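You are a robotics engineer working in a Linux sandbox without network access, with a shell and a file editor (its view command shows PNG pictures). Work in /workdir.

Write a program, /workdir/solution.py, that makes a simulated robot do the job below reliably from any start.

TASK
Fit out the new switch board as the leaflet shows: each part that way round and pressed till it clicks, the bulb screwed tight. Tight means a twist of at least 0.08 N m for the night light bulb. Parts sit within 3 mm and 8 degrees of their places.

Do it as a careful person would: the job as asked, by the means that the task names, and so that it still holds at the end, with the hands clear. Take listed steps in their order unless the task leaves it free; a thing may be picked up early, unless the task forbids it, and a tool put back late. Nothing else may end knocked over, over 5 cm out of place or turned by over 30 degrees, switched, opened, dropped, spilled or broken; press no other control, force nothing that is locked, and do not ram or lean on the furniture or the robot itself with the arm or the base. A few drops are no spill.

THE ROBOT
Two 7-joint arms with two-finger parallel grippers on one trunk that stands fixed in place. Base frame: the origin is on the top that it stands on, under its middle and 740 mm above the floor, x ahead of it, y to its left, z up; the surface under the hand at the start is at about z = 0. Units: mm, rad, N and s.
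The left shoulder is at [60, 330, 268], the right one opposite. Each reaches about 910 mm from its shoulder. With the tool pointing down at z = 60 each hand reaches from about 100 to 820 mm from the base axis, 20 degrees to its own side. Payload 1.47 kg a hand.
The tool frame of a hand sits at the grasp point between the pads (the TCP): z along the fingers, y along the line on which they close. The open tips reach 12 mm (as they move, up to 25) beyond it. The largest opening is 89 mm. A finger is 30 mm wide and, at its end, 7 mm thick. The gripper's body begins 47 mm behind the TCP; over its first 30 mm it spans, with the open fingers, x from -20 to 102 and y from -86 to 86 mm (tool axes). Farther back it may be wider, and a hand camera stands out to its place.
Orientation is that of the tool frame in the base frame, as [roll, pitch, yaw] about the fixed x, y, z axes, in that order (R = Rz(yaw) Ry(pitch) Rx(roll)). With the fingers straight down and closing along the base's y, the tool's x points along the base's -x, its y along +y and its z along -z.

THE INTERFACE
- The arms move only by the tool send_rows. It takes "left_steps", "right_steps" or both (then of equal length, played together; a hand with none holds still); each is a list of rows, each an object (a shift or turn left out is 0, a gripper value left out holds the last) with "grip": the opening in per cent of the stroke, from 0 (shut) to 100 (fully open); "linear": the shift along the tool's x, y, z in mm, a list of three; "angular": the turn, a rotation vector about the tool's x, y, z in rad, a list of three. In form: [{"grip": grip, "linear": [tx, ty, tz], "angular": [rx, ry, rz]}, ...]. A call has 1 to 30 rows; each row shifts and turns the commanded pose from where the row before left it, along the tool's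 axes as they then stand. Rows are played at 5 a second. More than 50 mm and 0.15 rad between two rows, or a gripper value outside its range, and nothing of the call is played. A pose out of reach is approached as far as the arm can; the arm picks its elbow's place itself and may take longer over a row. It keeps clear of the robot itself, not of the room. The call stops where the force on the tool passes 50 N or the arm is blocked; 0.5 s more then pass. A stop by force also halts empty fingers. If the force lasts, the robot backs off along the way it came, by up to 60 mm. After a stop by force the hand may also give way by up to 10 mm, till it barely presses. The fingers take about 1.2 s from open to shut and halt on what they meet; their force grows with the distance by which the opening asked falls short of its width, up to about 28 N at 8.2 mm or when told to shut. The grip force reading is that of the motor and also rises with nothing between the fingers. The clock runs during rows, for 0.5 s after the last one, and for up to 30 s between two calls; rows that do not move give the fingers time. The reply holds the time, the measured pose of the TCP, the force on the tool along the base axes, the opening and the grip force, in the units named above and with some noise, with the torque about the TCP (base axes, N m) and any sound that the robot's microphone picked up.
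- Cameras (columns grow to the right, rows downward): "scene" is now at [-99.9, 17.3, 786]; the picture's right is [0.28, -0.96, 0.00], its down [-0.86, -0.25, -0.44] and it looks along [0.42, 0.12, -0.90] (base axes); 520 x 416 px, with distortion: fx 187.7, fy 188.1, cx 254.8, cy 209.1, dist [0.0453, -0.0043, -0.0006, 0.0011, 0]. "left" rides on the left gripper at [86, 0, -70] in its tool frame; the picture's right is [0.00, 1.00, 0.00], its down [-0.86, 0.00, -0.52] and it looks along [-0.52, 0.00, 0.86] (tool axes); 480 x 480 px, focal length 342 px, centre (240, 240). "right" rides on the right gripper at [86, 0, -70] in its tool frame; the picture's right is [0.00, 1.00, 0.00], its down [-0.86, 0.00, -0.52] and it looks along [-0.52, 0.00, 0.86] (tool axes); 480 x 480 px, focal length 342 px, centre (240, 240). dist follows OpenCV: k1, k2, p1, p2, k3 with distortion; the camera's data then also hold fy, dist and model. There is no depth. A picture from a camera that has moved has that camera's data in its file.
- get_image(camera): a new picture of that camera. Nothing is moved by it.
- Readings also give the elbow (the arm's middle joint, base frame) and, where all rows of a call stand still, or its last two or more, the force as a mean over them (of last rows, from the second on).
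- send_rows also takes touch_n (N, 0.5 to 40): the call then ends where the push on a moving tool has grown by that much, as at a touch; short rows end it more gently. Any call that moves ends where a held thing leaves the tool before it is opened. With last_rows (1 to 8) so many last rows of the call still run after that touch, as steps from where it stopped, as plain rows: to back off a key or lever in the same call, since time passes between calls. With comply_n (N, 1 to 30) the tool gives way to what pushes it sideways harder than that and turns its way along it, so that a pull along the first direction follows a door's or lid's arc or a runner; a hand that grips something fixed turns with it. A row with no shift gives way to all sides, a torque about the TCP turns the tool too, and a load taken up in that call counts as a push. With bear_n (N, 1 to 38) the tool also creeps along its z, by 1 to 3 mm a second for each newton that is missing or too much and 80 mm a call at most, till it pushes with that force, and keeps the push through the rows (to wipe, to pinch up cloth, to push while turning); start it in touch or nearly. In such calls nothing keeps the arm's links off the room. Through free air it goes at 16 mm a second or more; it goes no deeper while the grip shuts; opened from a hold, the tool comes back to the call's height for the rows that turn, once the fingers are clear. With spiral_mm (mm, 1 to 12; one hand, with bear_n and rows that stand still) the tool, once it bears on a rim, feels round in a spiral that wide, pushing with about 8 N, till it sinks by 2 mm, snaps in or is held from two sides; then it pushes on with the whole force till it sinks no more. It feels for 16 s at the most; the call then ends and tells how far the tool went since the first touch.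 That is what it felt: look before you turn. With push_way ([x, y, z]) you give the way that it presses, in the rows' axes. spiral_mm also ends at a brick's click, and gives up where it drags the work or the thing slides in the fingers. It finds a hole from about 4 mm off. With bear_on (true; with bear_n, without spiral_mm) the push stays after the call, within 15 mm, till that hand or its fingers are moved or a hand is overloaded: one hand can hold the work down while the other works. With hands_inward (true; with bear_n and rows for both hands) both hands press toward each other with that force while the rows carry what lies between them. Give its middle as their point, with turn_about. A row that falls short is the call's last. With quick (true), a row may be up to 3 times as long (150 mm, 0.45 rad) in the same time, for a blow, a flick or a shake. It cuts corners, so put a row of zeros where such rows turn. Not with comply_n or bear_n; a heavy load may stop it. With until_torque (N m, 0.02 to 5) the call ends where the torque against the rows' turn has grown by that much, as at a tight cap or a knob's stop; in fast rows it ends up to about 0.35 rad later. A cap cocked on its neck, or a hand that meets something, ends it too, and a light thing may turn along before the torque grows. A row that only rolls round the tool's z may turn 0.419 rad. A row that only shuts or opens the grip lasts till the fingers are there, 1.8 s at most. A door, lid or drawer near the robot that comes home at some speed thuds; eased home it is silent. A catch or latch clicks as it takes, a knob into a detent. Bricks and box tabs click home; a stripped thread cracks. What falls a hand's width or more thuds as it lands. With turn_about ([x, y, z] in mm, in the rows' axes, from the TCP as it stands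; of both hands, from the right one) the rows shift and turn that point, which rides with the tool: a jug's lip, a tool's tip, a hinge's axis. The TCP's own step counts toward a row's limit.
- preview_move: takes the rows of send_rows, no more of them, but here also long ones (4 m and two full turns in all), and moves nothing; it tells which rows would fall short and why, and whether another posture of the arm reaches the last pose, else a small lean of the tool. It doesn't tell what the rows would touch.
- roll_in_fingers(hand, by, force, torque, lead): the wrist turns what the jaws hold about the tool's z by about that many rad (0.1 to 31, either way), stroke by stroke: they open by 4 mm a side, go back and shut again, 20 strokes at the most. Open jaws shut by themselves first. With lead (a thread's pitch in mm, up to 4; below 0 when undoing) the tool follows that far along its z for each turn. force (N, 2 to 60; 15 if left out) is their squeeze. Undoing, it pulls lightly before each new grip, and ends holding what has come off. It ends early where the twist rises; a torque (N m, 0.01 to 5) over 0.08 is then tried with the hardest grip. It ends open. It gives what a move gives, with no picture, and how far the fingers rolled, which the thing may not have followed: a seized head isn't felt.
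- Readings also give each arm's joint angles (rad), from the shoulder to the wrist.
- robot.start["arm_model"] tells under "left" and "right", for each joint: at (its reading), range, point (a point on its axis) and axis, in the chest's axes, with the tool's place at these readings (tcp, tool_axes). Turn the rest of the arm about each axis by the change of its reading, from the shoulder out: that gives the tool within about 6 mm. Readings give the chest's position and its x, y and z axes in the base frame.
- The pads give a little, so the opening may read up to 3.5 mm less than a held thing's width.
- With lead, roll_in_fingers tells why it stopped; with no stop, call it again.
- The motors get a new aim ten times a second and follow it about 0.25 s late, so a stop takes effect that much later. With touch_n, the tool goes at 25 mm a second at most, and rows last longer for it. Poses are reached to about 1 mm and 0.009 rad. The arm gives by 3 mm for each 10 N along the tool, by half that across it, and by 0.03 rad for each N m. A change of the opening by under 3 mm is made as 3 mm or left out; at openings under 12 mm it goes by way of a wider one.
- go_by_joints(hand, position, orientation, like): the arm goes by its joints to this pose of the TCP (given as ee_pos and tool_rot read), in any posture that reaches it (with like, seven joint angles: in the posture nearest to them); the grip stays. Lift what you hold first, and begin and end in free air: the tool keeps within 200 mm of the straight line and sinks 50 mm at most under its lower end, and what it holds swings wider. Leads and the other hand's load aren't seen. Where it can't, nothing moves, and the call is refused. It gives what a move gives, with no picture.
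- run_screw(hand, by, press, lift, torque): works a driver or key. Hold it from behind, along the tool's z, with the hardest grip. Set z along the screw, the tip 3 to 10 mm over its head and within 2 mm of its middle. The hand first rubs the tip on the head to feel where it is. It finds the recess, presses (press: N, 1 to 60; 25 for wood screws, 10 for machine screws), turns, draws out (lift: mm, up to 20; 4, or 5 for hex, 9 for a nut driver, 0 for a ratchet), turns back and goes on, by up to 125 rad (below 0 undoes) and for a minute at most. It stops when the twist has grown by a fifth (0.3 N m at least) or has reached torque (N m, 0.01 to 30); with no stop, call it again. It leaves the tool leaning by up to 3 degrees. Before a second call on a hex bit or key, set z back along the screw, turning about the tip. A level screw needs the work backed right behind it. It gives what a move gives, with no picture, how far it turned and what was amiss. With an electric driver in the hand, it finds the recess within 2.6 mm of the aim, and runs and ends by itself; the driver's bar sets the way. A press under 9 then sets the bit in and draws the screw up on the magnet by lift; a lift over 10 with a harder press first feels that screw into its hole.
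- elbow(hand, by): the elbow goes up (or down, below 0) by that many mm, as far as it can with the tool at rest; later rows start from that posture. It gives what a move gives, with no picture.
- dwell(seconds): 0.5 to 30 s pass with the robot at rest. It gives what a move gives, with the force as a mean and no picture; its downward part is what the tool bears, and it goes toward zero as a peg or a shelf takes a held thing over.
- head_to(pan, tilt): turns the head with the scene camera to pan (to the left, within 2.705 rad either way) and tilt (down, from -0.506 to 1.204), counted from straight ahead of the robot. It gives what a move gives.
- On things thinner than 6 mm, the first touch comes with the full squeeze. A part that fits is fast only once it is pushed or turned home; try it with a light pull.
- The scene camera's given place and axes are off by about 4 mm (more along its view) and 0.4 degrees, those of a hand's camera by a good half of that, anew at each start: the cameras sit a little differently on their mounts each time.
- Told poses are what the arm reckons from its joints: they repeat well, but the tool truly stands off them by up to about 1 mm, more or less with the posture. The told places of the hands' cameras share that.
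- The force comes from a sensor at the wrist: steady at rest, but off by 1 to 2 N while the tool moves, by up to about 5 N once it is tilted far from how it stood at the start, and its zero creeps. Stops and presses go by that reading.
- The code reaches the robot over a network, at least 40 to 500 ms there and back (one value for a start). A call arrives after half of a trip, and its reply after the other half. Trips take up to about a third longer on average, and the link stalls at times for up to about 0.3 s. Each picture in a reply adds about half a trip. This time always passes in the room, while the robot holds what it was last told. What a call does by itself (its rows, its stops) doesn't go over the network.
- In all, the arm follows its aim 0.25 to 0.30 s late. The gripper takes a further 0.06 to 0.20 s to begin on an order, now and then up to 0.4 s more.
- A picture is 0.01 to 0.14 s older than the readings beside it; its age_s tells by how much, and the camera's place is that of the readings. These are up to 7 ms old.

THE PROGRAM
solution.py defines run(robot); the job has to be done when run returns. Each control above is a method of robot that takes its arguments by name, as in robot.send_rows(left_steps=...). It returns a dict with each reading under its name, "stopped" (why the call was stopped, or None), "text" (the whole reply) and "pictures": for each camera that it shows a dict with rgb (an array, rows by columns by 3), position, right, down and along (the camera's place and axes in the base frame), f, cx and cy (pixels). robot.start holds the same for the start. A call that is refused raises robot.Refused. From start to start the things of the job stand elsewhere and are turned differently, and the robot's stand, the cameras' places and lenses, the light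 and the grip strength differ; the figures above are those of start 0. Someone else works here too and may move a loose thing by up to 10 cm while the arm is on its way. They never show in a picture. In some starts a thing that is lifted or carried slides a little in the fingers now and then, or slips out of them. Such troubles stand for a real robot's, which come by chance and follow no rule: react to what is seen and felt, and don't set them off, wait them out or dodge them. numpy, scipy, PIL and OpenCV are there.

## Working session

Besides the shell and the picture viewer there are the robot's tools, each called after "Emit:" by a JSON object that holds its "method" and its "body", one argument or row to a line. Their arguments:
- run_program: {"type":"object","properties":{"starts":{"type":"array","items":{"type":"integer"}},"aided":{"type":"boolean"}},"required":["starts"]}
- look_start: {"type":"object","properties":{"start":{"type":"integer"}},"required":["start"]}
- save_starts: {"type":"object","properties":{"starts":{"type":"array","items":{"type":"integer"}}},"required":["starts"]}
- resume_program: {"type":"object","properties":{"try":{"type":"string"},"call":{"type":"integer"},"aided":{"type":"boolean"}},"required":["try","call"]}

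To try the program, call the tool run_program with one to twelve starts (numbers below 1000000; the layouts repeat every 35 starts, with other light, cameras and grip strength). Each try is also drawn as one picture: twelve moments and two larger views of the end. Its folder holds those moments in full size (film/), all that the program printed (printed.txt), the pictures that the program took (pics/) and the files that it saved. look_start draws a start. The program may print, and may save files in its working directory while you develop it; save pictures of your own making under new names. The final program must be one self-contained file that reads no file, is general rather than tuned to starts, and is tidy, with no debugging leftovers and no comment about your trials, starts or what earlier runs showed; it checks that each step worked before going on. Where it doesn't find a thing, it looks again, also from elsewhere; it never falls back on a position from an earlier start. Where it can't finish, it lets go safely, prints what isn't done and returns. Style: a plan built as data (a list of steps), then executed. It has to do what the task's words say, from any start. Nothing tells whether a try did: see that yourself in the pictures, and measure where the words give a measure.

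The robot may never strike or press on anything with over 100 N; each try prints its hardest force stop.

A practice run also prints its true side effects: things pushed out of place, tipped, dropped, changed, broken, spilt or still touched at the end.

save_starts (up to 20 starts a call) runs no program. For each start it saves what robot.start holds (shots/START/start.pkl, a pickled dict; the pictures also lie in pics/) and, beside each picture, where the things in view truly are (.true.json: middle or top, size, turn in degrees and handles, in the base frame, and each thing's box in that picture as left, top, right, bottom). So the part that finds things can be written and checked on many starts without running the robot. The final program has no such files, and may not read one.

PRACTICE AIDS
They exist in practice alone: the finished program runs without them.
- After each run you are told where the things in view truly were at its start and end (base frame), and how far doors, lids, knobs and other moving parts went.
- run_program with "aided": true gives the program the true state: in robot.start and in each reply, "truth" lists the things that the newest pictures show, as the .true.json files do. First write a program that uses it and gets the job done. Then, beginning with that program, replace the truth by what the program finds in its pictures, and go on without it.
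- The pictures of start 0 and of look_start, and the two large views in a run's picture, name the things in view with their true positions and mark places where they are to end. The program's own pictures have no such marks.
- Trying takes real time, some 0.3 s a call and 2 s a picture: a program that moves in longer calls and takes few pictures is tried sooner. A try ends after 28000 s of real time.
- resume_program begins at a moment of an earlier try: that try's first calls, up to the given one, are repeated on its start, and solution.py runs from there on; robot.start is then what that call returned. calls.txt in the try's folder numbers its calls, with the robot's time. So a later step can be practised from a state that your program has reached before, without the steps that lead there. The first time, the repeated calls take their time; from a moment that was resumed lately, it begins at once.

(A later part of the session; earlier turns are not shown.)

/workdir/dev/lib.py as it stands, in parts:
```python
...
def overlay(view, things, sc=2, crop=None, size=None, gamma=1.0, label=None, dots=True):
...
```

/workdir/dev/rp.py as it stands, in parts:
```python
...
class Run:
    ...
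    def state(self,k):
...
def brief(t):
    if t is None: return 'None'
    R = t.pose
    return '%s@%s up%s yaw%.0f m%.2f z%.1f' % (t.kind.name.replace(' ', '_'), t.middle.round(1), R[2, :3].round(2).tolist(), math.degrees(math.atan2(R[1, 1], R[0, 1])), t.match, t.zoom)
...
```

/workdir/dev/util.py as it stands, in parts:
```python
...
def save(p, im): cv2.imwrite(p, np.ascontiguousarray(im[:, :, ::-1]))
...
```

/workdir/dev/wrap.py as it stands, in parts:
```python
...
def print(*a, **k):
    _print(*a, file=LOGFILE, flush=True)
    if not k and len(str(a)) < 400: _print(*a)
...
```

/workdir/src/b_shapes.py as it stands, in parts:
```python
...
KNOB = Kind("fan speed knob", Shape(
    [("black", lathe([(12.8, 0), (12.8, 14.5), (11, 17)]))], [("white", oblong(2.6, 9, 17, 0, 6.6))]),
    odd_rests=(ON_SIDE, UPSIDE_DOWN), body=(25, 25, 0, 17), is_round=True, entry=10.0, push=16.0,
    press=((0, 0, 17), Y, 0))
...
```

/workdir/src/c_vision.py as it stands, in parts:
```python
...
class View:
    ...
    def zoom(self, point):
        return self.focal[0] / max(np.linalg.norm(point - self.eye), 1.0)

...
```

```bash
cd /workdir; cat src/b_shapes.py
```

```text
# ---------------------------------------------------------------------------- shapes

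COLOURS = ("any", "white", "white side", "grey", "grey side", "black", "black side",
           "red", "brown", "brass", "blue", "beige", "spot")


def oblong(width, length, z, x=0.0, y=0.0):
    return np.array([[x + i * width / 2, y + j * length / 2, z]
                     for i, j in ((-1, -1), (1, -1), (1, 1), (-1, 1))])


def ring(radius, z, x=0.0, y=0.0, corners=20):
    return np.array([[x, y, z] + radius * heading(2 * np.pi * k / corners) for k in range(corners)])


def slab(width, length, low, high, x=0.0, y=0.0, foot=0.0, top=0.0):
    """Corners of a box whose lower and upper rims may be chamfered."""
    levels = ((foot, low), (0, low + foot), (0, high - 2 * top), (top, high))
    return np.vstack([oblong(width - 2 * cut, length - 2 * cut, z, x, y) for cut, z in levels])


def lathe(profile, x=0.0, y=0.0, corners=20):
    return np.vstack([ring(radius, z, x, y, corners) for radius, z in profile])


def along(a, b, pitch):
    """Points spread over a line, its direction, and the length that each point stands for."""
    length = np.linalg.norm(b - a)
    count = max(1, round(length / pitch))
    return a + (b - a) * ((np.arange(count) + 0.5) / count)[:, None], unit(b - a), length / count


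class Shape:
    """Convex solids with flat marks on them, sampled along their edges and over their faces."""

    def __init__(self, solids, marks=(), pitch=3.0):
        solids = [(colour, np.unique(points, axis=0)) for colour, points in solids]
        self.patches = solids + list(marks)
        hulls = [ConvexHull(points) for _, points in solids]
        planes = [np.unique(hull.equations.round(4), axis=0) for hull in hulls]
        self.planes = np.vstack(planes)
        self.first_planes = np.cumsum([0] + [len(p) for p in planes[:-1]])
        self.corners = np.vstack([hull.points for hull in hulls])
        self.middle = (self.corners.min(0) + self.corners.max(0)) / 2
        self.half = self.corners.max(0) - self.middle
        self.radius = np.linalg.norm(self.corners - self.middle, axis=1).max()
        self.lows = np.array([hull.min_bound for hull in hulls])
        self.highs = np.array([hull.max_bound for hull in hulls])
        marks = [(colour, p, unit(np.cross(p[1] - p[0], p[2] - p[1]))) for colour, p in marks]
        self._sample_edges(hulls, marks, pitch)
        self._sample_faces([colour for colour, _ in solids], hulls, marks, 2.2 * pitch)

    def _sample_edges(self, hulls, marks, pitch):
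        lines = [(a, b, normal, normal, False) for _, polygon, normal in marks
                 for a, b in zip(polygon, np.roll(polygon, -1, 0))]
        for hull in hulls:
            normals, turned = hull.equations[:, :3], len(hull.points) > 16
            for (i, k), j in np.ndenumerate(hull.neighbors):
                if i < j and normals[i] @ normals[j] < 0.9999:
                    ends = hull.points[np.delete(hull.simplices[i], k)]
                    lines.append((*ends, normals[i], normals[j], turned and normals[i] @ normals[j] > 0.78))
        samples = []
        for a, b, *faces in lines:
            points, way, length = along(a, b, pitch)
            samples += [(point, way, length, *faces) for point in points]
        self.edge, self.way, self.length, self.one, self.other, self.rounded = map(np.array, zip(*samples))
        self.drawn = np.sum(self.one * self.other, 1) > 0.99995

    def _sample_faces(self, colours, hulls, marks, pitch):
        samples = []
        for colour, hull in zip(colours, hulls):
            a, b, c = hull.points[hull.simplices].transpose(1, 0, 2)
            areas = np.cumsum(np.linalg.norm(np.cross(b - a, c - a), axis=1)) / 2
            k = np.arange(max(12, int(areas[-1] / pitch ** 2))) + 0.5
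            face = np.searchsorted(areas, k / len(k) * areas[-1])
            u, v = np.sqrt(k * 0.7549 % 1)[:, None], (k * 0.5698 % 1)[:, None]
            points = a[face] * (1 - u) + u * (b[face] * (1 - v) + c[face] * v)
            bare = np.ones(len(k), bool)
            for _, polygon, normal in marks:
                inward = np.cross(normal, unit(np.roll(polygon, -1, 0) - polygon))
                inside = (np.einsum("nki,ki->nk", points[:, None] - polygon, inward) > -1).all(1)
                bare &= ~(inside & (abs((points - polygon[0]) @ normal) < 0.5))
            samples += [(p, n, areas[-1] / len(k), COLOURS.index(colour))
                        for p, n in zip(points[bare], hull.equations[face[bare], :3])]
        for colour, polygon, normal in marks:
            area = np.cross(polygon, np.roll(polygon, -1, 0)).sum(0) @ normal / 2
            points = (polygon[::max(1, len(polygon) // 4)] + 2 * polygon.mean(0)) / 3
            samples += [(p, normal, area / len(points), COLOURS.index(colour)) for p in points]
        self.face, self.normal, self.area, self.colour = map(np.array, zip(*samples))

    def distance(self, points):
        """How far the points lie outside the solids, at the least."""
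        to_planes = np.maximum.reduceat(points @ self.planes[:, :3].T + self.planes[:, 3], self.first_planes, 1)
        to_boxes = np.linalg.norm(points[:, None] - np.clip(points[:, None], self.lows, self.highs), axis=-1)
        return np.where(to_boxes > 0, np.maximum(to_planes, to_boxes), to_planes).min(1)

    def meets(self, points, eye, grow):
        """At what share of the way from the eye to each point the solids, grown by so much, are met."""
        normals, offsets = self.planes[:, :3], self.planes[:, 3] - grow
        at_eye, slope = normals @ eye + offsets, (points - eye) @ normals.T
        crossing = -at_eye / np.where(slope == 0, -1e-9, slope)
        enter = np.maximum.reduceat(np.where(slope <= 0, crossing, 0), self.first_planes, 1).clip(0)
        leave = np.minimum.reduceat(np.where(slope > 0, crossing, 1), self.first_planes, 1)
        return np.where(enter < np.minimum(leave, 1), enter, math.inf).min(1)

    def hides(self, points, eye, grow):
        return self.meets(points, eye, grow) < 1

    def facing(self, points, eye, grow):
        """How squarely the eye sees the faces, grown by so much, on which these points lie."""
        planes = abs(points @ self.planes[:, :3].T + self.planes[:, 3] - grow).argmin(1)
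        return np.sum(unit(eye - points) * self.planes[planes, :3], 1)

    def edges_seen(self, eye):
        """Indices of the edge samples that show from the eye, and how much each of them counts."""
        sight = eye - self.edge
        one, other = np.sum(sight * self.one, 1) > 0, np.sum(sight * self.other, 1) > 0
        outline = one != other
        seen = np.flatnonzero(outline | (one & ~self.rounded))
        seen = seen[~self.hides(self.edge[seen], eye, -0.3)]
        return seen, self.length[seen] * np.where(outline | self.drawn, 1.0, 0.4)[seen]

    def faces_seen(self, eye):
        """Indices of the face samples that show from the eye, and their apparent areas."""
        facing = np.sum(unit(eye - self.face) * self.normal, 1)
        seen = np.flatnonzero(facing > 0.1)
        seen = seen[~self.hides(self.face[seen], eye, -0.3)]
        return seen, self.area[seen] * facing[seen]


class Outline:
    """Points of edges that always show, and their directions; it stands in for a Shape without colours."""

    def __init__(self, edge, way):
        self.edge, self.way = np.array(edge), np.array(way)
        self.middle = self.edge.mean(0)

    def edges_seen(self, _eye):
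        return np.arange(len(self.edge)), np.ones(len(self.edge))


UPRIGHT = np.eye(4)
ON_SIDE = turn(-Y * np.pi / 2)
ON_OTHER_SIDE = turn(Y * np.pi / 2)
ON_END = turn(X * np.pi / 2)
ON_OTHER_END = turn(-X * np.pi / 2)
UPSIDE_DOWN = turn(Y * np.pi)


@dataclass(eq=False)
class Kind:
    """A sort of thing. Its axes are those of the board once it is fitted."""
    name: str
    shape: Shape
    rests: tuple = (UPRIGHT,)       # the ways in which it usually lies
    odd_rests: tuple = ()           # other ways in which it can lie
    repeats: int = 1                # it looks the same so many times in a turn about z; 0: round
    body: tuple = ()                # where it may be gripped: width, length, lowest and highest z
    stub: tuple = ()                # the same for a thinner place that will do at a pinch
    is_round: bool = False
    floors: tuple = ()              # the heights at which other things can rest on it
    count: int = 1                  # how many there are
    entry: float = 12.0             # how deep it goes into its seat
    push: float = 30.0              # how hard it may be pushed while it is gripped
    press: tuple = ()               # for a press with the finger tips: where, their line, their opening


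def socket_marks():
    return [("spot", ring(2.8, 30, x, y, 8)) for x in (-9.5, 9.5) for y in (-4, 4)]


def dial_marks():
    dots = zip((40, 0, -40, -140, 180, 140), (0.8, 1.0, 1.2, 1.4, 1.6, 1.8))
    pointer = np.array([[-3.8, 17.6, 30], [0, 13.5, 30], [3.8, 17.6, 30]])
    return [("red", pointer)] + [("spot", ring(radius, 30, *18 * heading(np.radians(angle))[:2], 6))
                                 for angle, radius in dots]


def on_rocker(points):
    return points + np.outer(32.7 + 0.1 * points[:, 1], Z)


def on_leaflet(points):
    return carry(shift(0, -97, 4) @ turn(X * np.radians(60)), points)


BOARD_TOP = 22.0
POCKET_FLOOR = 10.0
BACK_ROW, FRONT_ROW = 37.5, -42.5
MODULE_WIDTHS = {-85: 24, -43: 24, 12: 46, 78: 46}

BOARD = Kind("board", Shape(
    [("beige", slab(250, 165, 0, BOARD_TOP)),
     ("black", lathe([(19, 22), (19, 24)], 78, BACK_ROW)),
     ("black", lathe([(14, 24), (14, 40)], 78, BACK_ROW))]
    + [("white", slab(24, 54, BOARD_TOP, 36, x, BACK_ROW)) for x in (-33, 14)]
    + [("beige", slab(22, 24, 0, 3, x)) for x in (-136, 136)],
    [("spot", oblong(34.8, 56.8, BOARD_TOP, -88, BACK_ROW)), ("any", ring(6.3, 40, 78, BACK_ROW, 12))]
    + [("spot", oblong(width + 0.8, 40.8, BOARD_TOP, x, FRONT_ROW)) for x, width in MODULE_WIDTHS.items()]
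    + [("spot", oblong(6.4, 6.4, 36, x, BACK_ROW + y)) for x in (-33, 14) for y in (-14, 14)],
    pitch=6.0), floors=(POCKET_FLOOR, BOARD_TOP, 36))
LEAFLET = Kind("leaflet", Shape(
    [("any", np.vstack([on_leaflet(oblong(420, 300, 0, 0, 150)), oblong(420, 192, 0)]))],
    [("any", on_leaflet(oblong(400, 87, 0, 0, 137.5))), ("any", on_leaflet(oblong(200, 174, 0, 0, 181))),
     ("beige", on_leaflet(oblong(103, 39, 0, 101, 59))), ("brown", on_leaflet(oblong(95, 24, 0, 101, 28))),
     ("beige", on_leaflet(carry(shift(-99, 49) @ turn(-Z * 0.27), oblong(96, 52, 0)))),
     ("beige", on_leaflet(carry(shift(-151, 224) @ turn(-Z * 0.27), oblong(78, 42, 0))))],
    pitch=15.0))
BLOCK = Kind("parts block", Shape([("brown", slab(170, 80, 0, 24))], pitch=6.0), repeats=2, floors=(12, 24))
BREAKER = Kind("circuit breaker", Shape(
    [("black", slab(34, 56, 0, 38, foot=2, top=1.5)), ("red", slab(11, 8, 38, 47, 0, -12))],
    [("white", oblong(27, 18, 38, 0, 14))]),
    rests=(ON_SIDE,), odd_rests=(UPRIGHT, ON_OTHER_SIDE, ON_END, ON_OTHER_END, turn(X * 2.86)),
    body=(34, 56, 0, 38), press=((0, 3, 38), Y, 0))
FUSE = Kind("fuse carrier", Shape(
    [("white", slab(20, 47.7, 0, 22, top=2))]
    + [("brass", lathe([(1.4, -12), (2.5, -10.5), (2.5, 0)], 0, y, 12)) for y in (-14, 14)],
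    [("blue", oblong(6, 29.3, 22))]),
    rests=(ON_SIDE, UPRIGHT), odd_rests=(ON_END, UPSIDE_DOWN, turn(-Y * 2.16)), repeats=2,
    body=(20, 48, 0, 22), count=2, press=((0, 0, 22), X, 0))
SWITCH = Kind("switch module", Shape(
    [("white", slab(24, 40, 0, 30, foot=2, top=1.5)),
     ("white", np.vstack([oblong(16, 29.6, 30), on_rocker(oblong(16, 29.6, 0))]))],
    [("red", on_rocker(oblong(10, 5, 0, 0, 10.5)))]),
    rests=(ON_SIDE,), odd_rests=(UPRIGHT, ON_OTHER_SIDE, ON_END, ON_OTHER_END, UPSIDE_DOWN),
    body=(24, 40, 0, 30), count=2, press=((0, -7, 32.4), Y, 0))
SOCKET = Kind("socket module", Shape([("white", slab(46, 40, 0, 30, foot=2, top=1.5))], socket_marks()),
              odd_rests=(ON_SIDE, ON_END, UPSIDE_DOWN), repeats=2,
              body=(46, 40, 0, 30), press=((0, 0, 30), Y, 0))
FAN = Kind("fan speed module", Shape(
    [("grey", slab(46, 40, 0, 30, foot=2, top=1.5)),
     ("any", lathe([(3, 30), (3, 40), (2.2, 41)], corners=12))],
    dial_marks()),
    odd_rests=(ON_SIDE, ON_OTHER_SIDE, ON_END, ON_OTHER_END), body=(46, 40, 0, 30), press=((0, 0, 30), Y, 16))
FRAME = Kind("face frame", Shape(
    [("brown", slab(226, 56, 0, 15))],
    [("any", oblong(width + 1.2, 41.2, 15, x)) for x, width in MODULE_WIDTHS.items()], pitch=5.0),
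    odd_rests=(ON_END, ON_OTHER_END), body=(226, 56, 0, 15), entry=18.0, press=((-21, 0, 15), X, 0))
KNOB = Kind("fan speed knob", Shape(
    [("black", lathe([(12.8, 0), (12.8, 14.5), (11, 17)]))], [("white", oblong(2.6, 9, 17, 0, 6.6))]),
    odd_rests=(ON_SIDE, UPSIDE_DOWN), body=(25, 25, 0, 17), is_round=True, entry=10.0, push=16.0,
    press=((0, 0, 17), Y, 0))
BULB = Kind("night light bulb", Shape(
    [("red", lathe([(7, 15.7), (12, 26), (11.5, 42), (3, 56)], corners=16)),
     ("any", lathe([(4, 0), (6, 2), (6, 15.7)], corners=12))]),
    rests=(turn(-Y * 1.605), UPRIGHT), repeats=0, body=(24, 24, 25, 43), stub=(12, 12, 1, 11),
    is_round=True, entry=5.0, push=4.0)
PARTS = (BREAKER, FUSE, SWITCH, SOCKET, FAN, FRAME, KNOB, BULB)


@dataclass(eq=False)
class Thing:
    kind: Kind
    pose: np.ndarray
    zoom: float = 0.0               # pixels to the mm of the best look at it
    match: float = 0.0              # how well it matched then, up to 1
    seat: np.ndarray = None         # its pose on the board, once it has been set in

    @property
    def middle(self):
        return carry(self.pose, self.kind.shape.middle)

    @property
    def bottom(self):
        return carry(self.pose, self.kind.shape.corners)[:, 2].min()

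    def hides(self, points, eye, grow=1.0):
        back = inverse(self.pose)
        return self.kind.shape.hides(carry(back, points), carry(back, eye), grow)


def usual_rests(kind):
    return kind.rests


def all_rests(kind):
    return kind.rests + kind.odd_rests


def leaning_rests(kind):
    """The ways in which a thing may lean on another."""
    angles = np.radians((-12, -6, 6, 12) if kind is FRAME else np.arange(0, 360, 22.5))
    return [rest @ turn(axis * angle) for rest, axis in ((UPRIGHT, X), (UPRIGHT, Y), (ON_SIDE, Z)) for angle in angles]


def lies_flat(thing):
    """Whether a thing lies on the bench in one of the ways in which it can lie by itself."""
    return thing.bottom < 3 and any(thing.pose[2, :3] @ rest[2, :3] > 0.999 for rest in all_rests(thing.kind))


def lying(kind, rest, place, yaw):
    """The pose of a thing that lies on the bench in the given way, with its middle over a place."""
    T = turn(Z * yaw) @ rest
    middle = carry(T, kind.shape.middle)
    return shift(place[0] - middle[0], place[1] - middle[1], -carry(T, kind.shape.corners)[:, 2].min()) @ T


# ---------------------------------------------------------------------------- the gripper's shape

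STROKE = 88.8
PAD_WIDTH, PAD_LENGTH, PAD_THICKNESS = 31.0, 40.0, 6.4
CAMERA = axes(-X, (-0.5172, 0, 0.8559), (85.7, 0, -69.75))      # where it is meant to sit on the tool


def tip_reach(opening):
    """How far the finger tips reach beyond the TCP; the fingers swing on 55 mm links."""
    return math.sqrt(55 ** 2 - (opening / 2 - 9) ** 2) - 29.8


def fingers(opening):
    """The fingers as the hand's own camera sees them."""
    tip, solids = tip_reach(opening), []
    for side in (-1, 1):
        inner = side * opening / 2
        solids += [slab(PAD_WIDTH, PAD_THICKNESS, tip - PAD_LENGTH, tip, 0, inner + side * PAD_THICKNESS / 2),
                   slab(17, 7, tip - PAD_LENGTH, tip - 8, 0, inner + side * 9.5),
                   np.vstack([oblong(30, 16, tip - PAD_LENGTH, 0, inner + side * 10),
                              oblong(30, 38, tip - 72, 0, inner * 0.6 + side * 32)])]
    return Kind("fingers", Shape([("any", points) for points in solids], pitch=40.0))


def finger_outline(opening):
    """The edges of the fingers that stand out against the background."""
    lines = np.array([[(15.45, 2.2, -1.17), (15.45, 5.6, -1.17)], [(16.95, 6.46, -2), (17.0, 6.46, -14)],
                      [(10.95, 0, -1.0), (-10.05, 0, -1.08)], [(-14.22, 0, -4.1), (-14.12, 0, -30.1)],
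                      [(10.5, 12.21, -13), (10.56, 12.21, -30)]]) + (0, opening / 2, tip_reach(opening) - 0.5)
    sampled = [along(*line * (1, side, 1), 1.0) for side in (-1, 1) for line in lines]
    return Outline(*zip(*[(point, way) for points, way, _ in sampled for point in points]))


def hand_balls(opening):
    """Balls (x, y, z, radius) that fill the hand, in the tool's frame; the pads come first."""
    tip, half, r = tip_reach(opening), opening / 2, PAD_THICKNESS / 2
    balls = []
    for side in (-1, 1):
        balls += [(x, side * (half + r), tip - back, r)
                  for x in np.linspace(r - PAD_WIDTH / 2, PAD_WIDTH / 2 - r, 7)
                  for back in np.linspace(r, PAD_LENGTH - r, 8) if abs(x) > 12 or back < 9]
    for side in (-1, 1):
        balls += [(x, side * (half + 9), tip - back, 4.3) for x in (-4.5, 4.5) for back in range(13, 41, 6)]
        balls += [(x, side * (half + 11), tip - 47, 7) for x in (-8, 0, 8)]
        balls += [(0, side * (half + out), tip - back, 11) for out, back in ((24, 60), (36, 72))]
    balls += [(x, y, -60, 14) for x in (-10, 10) for y in range(-40, 41, 16)]
    balls += [(0, y, z, radius) for y in (-25, 0, 25) for z, radius in ((-82, 30), (-108, 34), (-135, 38))]
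    balls += [(-48, y, z, 11) for y in (-7, 7) for z in (-92, -109)]
    balls += [(x, y, z, 9) for y in (-6, 6) for x, z in ((85, -81), (94, -75), (100, -85), (90, -90))]
    balls += [(70, 0, -100, 9), (52, 0, -112, 9), (0, 0, -170, 45), (0, 0, -215, 42), (0, 0, -255, 42)]
    return np.array(balls, float)
```

```bash
cd /workdir/dev; cat rp.py | head -80; cat t18.py; ls ../runs/019_start29; grep -n -i knob ../runs/019_start29/*.txt | grep -v "^../runs/019_start29/log" | head
```

```text
from lib import *
from PIL import Image
KINDS={k.name:k for k in PARTS+(BOARD,BLOCK,LEAFLET)}
class Fake:
    class Refused(Exception): pass
    def __init__(self,st): self.start=st
class Run:
    def __init__(self,n):
        n=str(n).split('.'); self.dir=glob.glob(f'/workdir/runs/{int(n[0]):03d}_'+('start'+n[1] if len(n)>1 else '*'))[0]; self.s=int(self.dir.split('start')[1].split('_')[0])
        self.log=pickle.load(open(self.dir+'/log.pkl','rb'))
        self.files=sorted([f for f in glob.glob(self.dir+'/pics/*.png') if '/000_' not in f],key=lambda f:int(os.path.basename(f).split('_')[0]))
        self.st=pickle.load(open(self.dir+'/start.pkl','rb')) if os.path.exists(self.dir+'/start.pkl') else start(self.s%35)
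    def state(self,k):
        e=self.log[k-1]; f=Fitter(Fake(self.st)); f.link.reading=e['reading']; room=f.room; room.unknown=e['unknown']
        room.things=[Thing(KINDS[n],p,z,m,s) for n,p,z,m,s in e['things']]
        if room.things: room.board=room.things[0]; room.fixtures.append(Thing(WALL.kind,room.board.pose))
        for h in f.hands:
            d=e['hands'][h.side]; h.mounts=list(d['mounts']); h.bench_colour=d['bench']; h.hold=d['hold']; h.parking=d['parking']; h.load=None if d['load'] is None else room.things[d['load']]; h.aim=h.pose
        f.hand=next((h for h in f.hands if h.side==e['camera']),f.hand)
        pic=dict(e['picture'],rgb=np.array(Image.open(self.files[k-1]).convert('RGB')))
        f.link.picture=lambda c:pic
        f.truth=e['truth']
        return f,(f.scene_view() if e['camera']=='scene' else f.hand.look())
def brief(t):
    if t is None: return 'None'
    R = t.pose
    return '%s@%s up%s yaw%.0f m%.2f z%.1f' % (t.kind.name.replace(' ', '_'), t.middle.round(1), R[2, :3].round(2).tolist(), math.degrees(math.atan2(R[1, 1], R[0, 1])), t.match, t.zoom)
if __name__=='__main__':
    # rp.py run[:pic,pic..] ... [-o overlay]
    ims=[]
    for a in sys.argv[1:]:
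        if a[0]=='-': continue
        n,ks=a.split(':'); r=Run(n)
        for k in map(int,ks.split(',')):
            f,v=r.state(k); ims.append(overlay(v,f.room.things if '-o' in sys.argv else [],1.25,label=f'{n}:{k}'))
    cols=3 if len(ims)>4 else 2
    while len(ims)%cols: ims.append(ims[0]*0)
    ims=[cv2.resize(i,(600,600)) for i in ims]
    Image.fromarray(np.vstack([np.hstack(ims[i:i+cols]) for i in range(0,len(ims),cols)])).save('/workdir/v/a.png')
from rp import *
ims=[]
for a in sys.argv[1:]:
  n,ks=a.split(':'); r=Run(n)
  for k in map(int,ks.split(',')):
    f,v=r.state(k); th=f.hand.load or min(f.room.loose(),key=lambda t:math.dist(t.middle,f.hand.pose[:3,3])); z=v.zoom(th.middle)
    ims.append(overlay(v,[th],round(8.5/z*32/max(th.kind.shape.radius,20)),th.middle,600,gamma=.8,label=f'{n}:{k}'))
while len(ims)%3: ims.append(ims[0]*0)
Image.fromarray(np.vstack([np.hstack(ims[i:i+3]) for i in range(0,len(ims),3)])).save('../v/a.png')
calls.txt
film
film.png
log.pkl
log.txt
pics
printed.txt
solution.py
start.pkl
```

```bash
cd /workdir/dev; cat wrap.py; cat t35.py
```

```text
# ======================================================================== development logging
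import pickle, time, traceback
np.set_printoptions(precision=1, suppress=True, linewidth=200)
STATE = {'n': 0, 'pic': 0, 'log': [], 'f': None, 'cpu': time.process_time(), 'depth': 0}
LOGFILE = open('log.txt', 'w')
_print = print
def print(*a, **k):
    _print(*a, file=LOGFILE, flush=True)
    if not k and len(str(a)) < 400: _print(*a)
def brief(t):
    if t is None: return 'None'
    R = t.pose
    return '%s@%s up%s yaw%.0f m%.2f z%.1f' % (t.kind.name.replace(' ', '_'), t.middle, R[2, :3].round(2).tolist(), math.degrees(math.atan2(R[1, 1], R[0, 1])), t.match, t.zoom)
def say(*a): print('  ' * STATE['depth'], *a, flush=True)
def dump(t): return None if t is None else (t.kind.name, t.pose.copy(), t.zoom, t.match, t.seat)
_call = Link.call
def call(self, control, **a):
    cpu = time.process_time() - STATE['cpu']
    try: r = _call(self, control, **a)
    except Trouble as e:
        say('REFUSED', str(e)[26:50], *([np.round(self.reading[a['hand'] + '_joint angles'], 2).tolist(), np.round(a['like'], 2).tolist()] if 'like' in a else [])); raise
    STATE['n'] += 1
    if r.get('time_s', 0) > STATE.get('t0', 0) + 420: raise TimeoutError
    f = STATE['f']
    if control == 'get_image':
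        STATE['pic'] += 1
        say('#%d pic%d %s cpu%.0f' % (STATE['n'], STATE['pic'], a['camera'], cpu))
        if f: STATE['log'].append(dict(n=STATE['n'], pic=STATE['pic'], camera=a['camera'], truth=r.get('truth'),
            picture={k: v for k, v in r['pictures'][a['camera']].items() if k != 'rgb'},
            reading={k: v for k, v in self.reading.items() if k not in ('pictures', 'truth', 'text')}, things=[dump(t) for t in f.room.things], unknown=f.room.unknown,
            hands={h.side: dict(mounts=list(h.mounts), bench=h.bench_colour, hold=h.hold, parking=h.parking, load=f.room.things.index(h.load) if h.load in f.room.things else None) for h in f.hands}))
    else:
        side = a.get('hand') or ('left' if 'left_steps' in a else 'right')
        rows = a.get(side + '_steps', [])
        o = {k: v for k, v in a.items() if not k.endswith('_steps') and k not in ('hand', 'like', 'orientation', 'position', 'push_way')}
        if rows and 'grip' in rows[0]: o['grip'] = round(rows[0]['grip'])
        say('#%d t%.0f' % (STATE['n'], r.get('time_s', -1)), side[0], control[:4], len(rows) or '', o or '', np.array(r[side + '_ee_pos']), 'F', np.array(r[side + '_force']), 'w', r[side + '_width'],
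            ('HEARD ' + str(r['heard'])) if r.get('heard') else '', ('STOP ' + str(r['stopped'])[:70]) if r['stopped'] else '', 'cpu%.0f' % cpu if cpu > 1.5 else '')
        if control == 'roll_in_fingers' or 'spiral_mm' in a: say({k: v for k, v in r.items() if not k.startswith(('left', 'right', 'chest', 'head', 'time')) and k not in ('text', 'pictures', 'truth')})
    STATE['cpu'] = time.process_time()
    return r
Link.call = call
def show(v):
    if isinstance(v, Thing): return brief(v)
    if isinstance(v, Kind): return v.name
    if isinstance(v, Move): return 'Move %s cost%.1f w%.0f open%.0f/%.0f lean%.0f/%.0f' % (v.hand.side, v.cost, v.width, v.source.opening, v.target.opening, *[math.degrees(math.acos(min(1, -(e.pose @ v.grip)[2, 2]))) for e in (v.source, v.target)])
    if isinstance(v, (float, np.floating)): return '%.2f' % v
    if isinstance(v, (int, bool, np.bool_, str)): return str(v)
    if isinstance(v, np.ndarray) and v.shape == (3,): return str(v)
    return ''
def traced(owner, name, after=None):
    old = owner[name] if isinstance(owner, dict) else getattr(owner, name)
    def new(*a, **k):
        if not after and name not in ('plan_move', 'line_up'): say('>' + name, *[s for s in map(show, a) if s][:1])
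        STATE['depth'] += 1
        f = STATE['f']; before = (f.hand.hold, f.room.board and f.room.board.pose, list(f.room.things)) if f else None
        try: r = old(*a, **k)
        finally: STATE['depth'] -= 1
        extra = after(f, before, *a) if after else ''
        if show(r) or extra: say('<' + name, show(r), extra)
        return r
    if isinstance(owner, dict): owner[name] = new
    else: setattr(owner, name, new)
def twist(T): return '%s %sdeg' % (T[:3, 3], np.degrees(rotation_vector(T)))
traced(globals(), 'plan_move'); traced(globals(), 'find_board'); traced(globals(), 'find_leaflet')
for n in ('notice', 'review'): traced(globals(), n, lambda f, b, *a: ''.join('\n' + '  ' * STATE['depth'] + '     ' + s for s in ['- ' + brief(t) for t in b[2] if t not in f.room.things] + ['+ ' + brief(t) for t in f.room.things if t not in b[2]]))
for n in ('inspect', 'sweep', 'look_at'): traced(Scout, n)
for n in ('pick', 'put_down', 'set_aside', 'press', 'back_off', 'line_up', 'height_over', 'shove'):
    if hasattr(Fitter, n): traced(Fitter, n)
traced(Fitter, 'confirm', lambda f, b, s, t: brief(t))
traced(Fitter, 'see_hold', lambda f, b, *a: twist(inverse(b[0]) @ f.hand.hold))
traced(Fitter, 'see_seat', lambda f, b, s, v, seat: twist(inverse(b[1] @ seat) @ f.room.board.pose @ seat))
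_identify = identify
def identify(*a):
    g = _identify(*a); say('identify', *['%.0f %s' % (x.score, brief(x.thing)) for x in [g[0]] + [y for y in g if not alike(y.thing, g[0].thing)][:1]]); return g
_rate = refit
def refit(view, thing, *a):
    pose, rating = _rate(view, thing, *a)
    if traceback.extract_stack(limit=2)[0].name != 'review': say('refit', thing.kind.name, 'e%.2f c%.2f s%.2f' % (rating.edges, rating.colours, rating.shown))
    return pose, rating
_init = Fitter.__init__
def init(self, robot): _init(self, robot); STATE['f'] = self
Fitter.__init__ = init
_carry_out = carry_out
def carry_out(fitter, step):
    print('=====', step.what, flush=True); STATE['t0'] = fitter.link.reading['time_s']
    try:
        ok = _carry_out(fitter, step)
        if not ok: STATE['fails'] = STATE.get('fails', 0) + 1; print('FAILED', step.what)
        return ok or (step in FITTING and STATE['fails'] < 2)
    finally: pickle.dump(STATE['log'], open('log.pkl', 'wb'))
_run = run
ATTEMPTS = 4
def run(robot):
    pickle.dump({k: v for k, v in robot.start.items() if k != 'pictures'}, open('start.pkl', 'wb'))
    try: _run(robot)
    except Exception as e: print(traceback.format_exc() + ' ' * 400); print(repr(e))

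from rp import *
from multiprocessing import Pool
def say(*a): pass
for _f in sorted(glob.glob('/workdir/src/j_*.py')): exec(open(_f).read())
import rp; rp.Fitter=Fitter
def one(d):
    R=Run(os.path.basename(d).replace('_start','.')); out=[]; L=R.log
    held=lambda e: e['camera']!='scene' and e['hands'][e['camera']]['load'] is not None
    for i in range(1,len(L)):
        if not held(L[i]) or sys.argv[1] not in L[i]['things'][L[i]['hands'][L[i]['camera']]['load']][0]: continue
        f,v=R.state(i+1); h=f.hand; th=h.load
        name=lambda t: th.kind.name in t['name']
        if not held(L[i-1]):
            f0,v0=R.state(i); hold=h.hold; t0=min(f0.room.loose([th.kind]),key=lambda t:math.dist(t.middle,f0.hand.pose[:3,3])); t0.pose=f0.hand.pose@hold
            imp=imprint(v0,t0,f0.room.others(t0)); first=carry(hold,th.kind.shape.middle)
        h.hold=hold; th.pose=h.pose@hold; f.imprint=imp; t1=time.process_time(); f.see_hold(v); hold=h.hold
        T=[t['centre'] for t in f.truth if name(t)]
        if not T: continue
        c=carry(inverse(h.pose),min(T,key=lambda c:math.dist(c,th.middle)))
        if math.dist(c,first)<30: out.append((os.path.basename(d),i+1,th.kind.name,c-first,carry(hold,th.kind.shape.middle)-c,time.process_time()-t1))
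    return out
if __name__=='__main__':
    rows=sum(Pool().map(one,sorted(glob.glob('/workdir/runs/01[678]*')+glob.glob('/workdir/runs/019*')+glob.glob('/workdir/runs/02[01]*')),1),[])
    for kind in PARTS:
        if sys.argv[1] not in kind.name: continue
        r=[x for x in rows if x[2]==kind.name]; sl=np.array([np.linalg.norm(x[3][::2]) for x in r]); er=np.array([np.linalg.norm(x[4][::2]) for x in r])
        print('%-18s n%d still rms %.2f | slid n%d rms %.2f cpu %.1f'%(kind.name,len(r),np.sqrt(np.mean(er[sl<2]**2)),(sl>=2).sum(),np.sqrt(np.mean(er[sl>=2]**2)) if (sl>=2).any() else 0,np.mean([x[5] for x in r])))
    for x in rows:
        if np.linalg.norm(x[4][::2])>1.8: print(x[0][1:].replace('_start','.')+':%d'%x[1],x[2],'slid',x[3].round(1),'err',x[4].round(1))
```

```bash
cd /workdir/dev; cat > t37.py <<'E'
from rp import *
r=Run(sys.argv[1]); ims=[]
for k in map(int,sys.argv[2].split(',')):
    f,v=r.state(k); th=[t for t in f.room.things if t.kind is KNOB][0]
    T=[t for t in (f.truth or []) if 'knob' in t['name']]
    print(k,brief(th),[{a:b for a,b in t.items() if a not in('box','name','size')} for t in T])
    ims.append(overlay(v,[th],round(12/v.zoom(th.middle)),th.middle,480,gamma=.8,label=f'{k}'))
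while len(ims)%3: ims.append(ims[0]*0)
Image.fromarray(np.vstack([np.hstack(ims[i:i+3]) for i in range(0,len(ims),3)])).save('../v/a.png')
E
python3 t37.py 19.29 67,68,69,71,72,73
```

```text
67 fan_speed_knob@[151.9  86.4   8.5] up[0.0, 0.0, 1.0] yaw-173 m0.93 z0.8 [{'centre': [152.0, 87.0, 9.0], 'yaw': 100.0, 'tilt': 0, 'foot_top_z': [0.0, 17.0]}]
68 fan_speed_knob@[ 81.3 265.5   8.5] up[0.0, 0.0, 1.0] yaw4 m0.79 z0.2 [{'centre': [152.0, 87.0, 9.0], 'yaw': 100.0, 'tilt': 0, 'foot_top_z': [0.0, 17.0]}]
69 fan_speed_knob@[ 81.3 265.5   8.5] up[0.0, 0.0, 1.0] yaw4 m0.79 z0.2 [{'centre': [152.0, 86.0, 9.0], 'yaw': 100.0, 'tilt': 0, 'foot_top_z': [0.0, 17.0]}]
71 fan_speed_knob@[ 81.3 265.5   8.5] up[0.0, 0.0, 1.0] yaw4 m0.79 z0.2 [{'centre': [288.0, 167.0, 66.0], 'yaw': -120.0, 'tilt': 0, 'foot_top_z': [58.0, 75.0]}]
72 fan_speed_knob@[ 81.3 265.5   8.5] up[0.0, 0.0, 1.0] yaw4 m0.79 z0.2 [{'centre': [288.0, 168.0, 50.0], 'yaw': -120.0, 'tilt': 1, 'foot_top_z': [41.0, 59.0]}]
73 fan_speed_knob@[ 81.3 265.5   8.5] up[0.0, 0.0, 1.0] yaw4 m0.79 z0.2 [{'centre': [288.0, 168.0, 50.0], 'yaw': -120.0, 'tilt': 0, 'foot_top_z': [42.0, 59.0]}]
```

View /workdir/v/a.png

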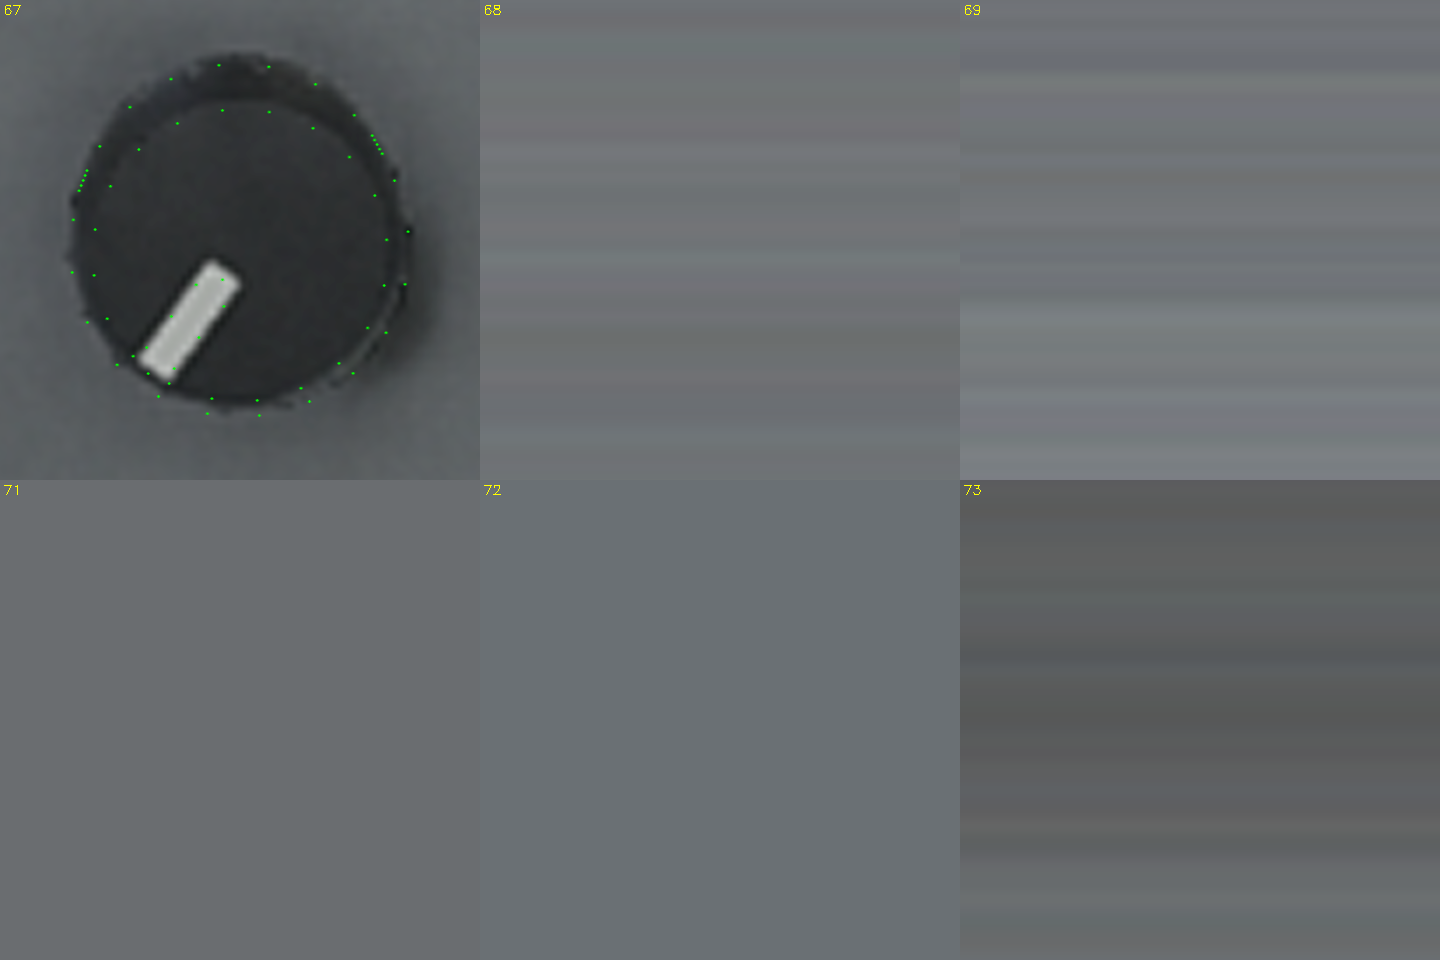

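```bash
cd /workdir/dev; sed -i 's/th=\[t for t in f.room.things if t.kind is KNOB\]\[0\]/th=max([t for t in f.room.things if t.kind is KNOB],key=lambda t:t.zoom)/' t37.py; python3 t37.py 19.29 68,69,70,71,72,73; W=220 grep -n -A3 "#315\|#316" ../runs/019_start29/log.txt | cut -c1-200 | head
```

```text
68 fan_speed_knob@[152.3  86.8   8.5] up[0.0, 0.0, 1.0] yaw-170 m0.91 z1.8 [{'centre': [152.0, 87.0, 9.0], 'yaw': 100.0, 'tilt': 0, 'foot_top_z': [0.0, 17.0]}]
69 fan_speed_knob@[152.3  86.6   8.6] up[0.0, 0.0, 1.0] yaw-171 m0.91 z1.8 [{'centre': [152.0, 86.0, 9.0], 'yaw': 100.0, 'tilt': 0, 'foot_top_z': [0.0, 17.0]}]
70 fan_speed_knob@[287.6 167.9 110.9] up[-0.0, 0.0, 1.0] yaw-45 m0.91 z1.8 [{'centre': [288.0, 167.0, 111.0], 'yaw': -120.0, 'tilt': 0, 'foot_top_z': [102.0, 119.0]}]
71 fan_speed_knob@[287.7 167.5  66.8] up[-0.0, 0.0, 1.0] yaw-45 m0.91 z1.8 [{'centre': [288.0, 167.0, 66.0], 'yaw': -120.0, 'tilt': 0, 'foot_top_z': [58.0, 75.0]}]
72 fan_speed_knob@[287.4 168.6  50.3] up[-0.01, 0.0, 1.0] yaw-45 m0.91 z1.8 [{'centre': [288.0, 168.0, 50.0], 'yaw': -120.0, 'tilt': 1, 'foot_top_z': [41.0, 59.0]}]
73 fan_speed_knob@[287.9 167.3  49.2] up[0.0, 0.0, 1.0] yaw-45 m0.91 z1.8 [{'centre': [288.0, 168.0, 50.0], 'yaw': -120.0, 'tilt': 0, 'foot_top_z': [42.0, 59.0]}]
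622:   #315 t631 r send 2  [151.8  85.9  91.7] F [ 0.1  0.5 -0.5] w 25.9   
623: #316 t635 r go_b   [288.  167.3 132.2] F [ 0.   0.4 -0.3] w 25.2   
624- #317 pic70 right cpu0
625-   agree 0.69 0.69 [ 0.   0.1 -0.3] [-0.6 -0.   0. ]deg 193
626- <see_hold  [0. 0. 0.] [0. 0. 0.]deg
```

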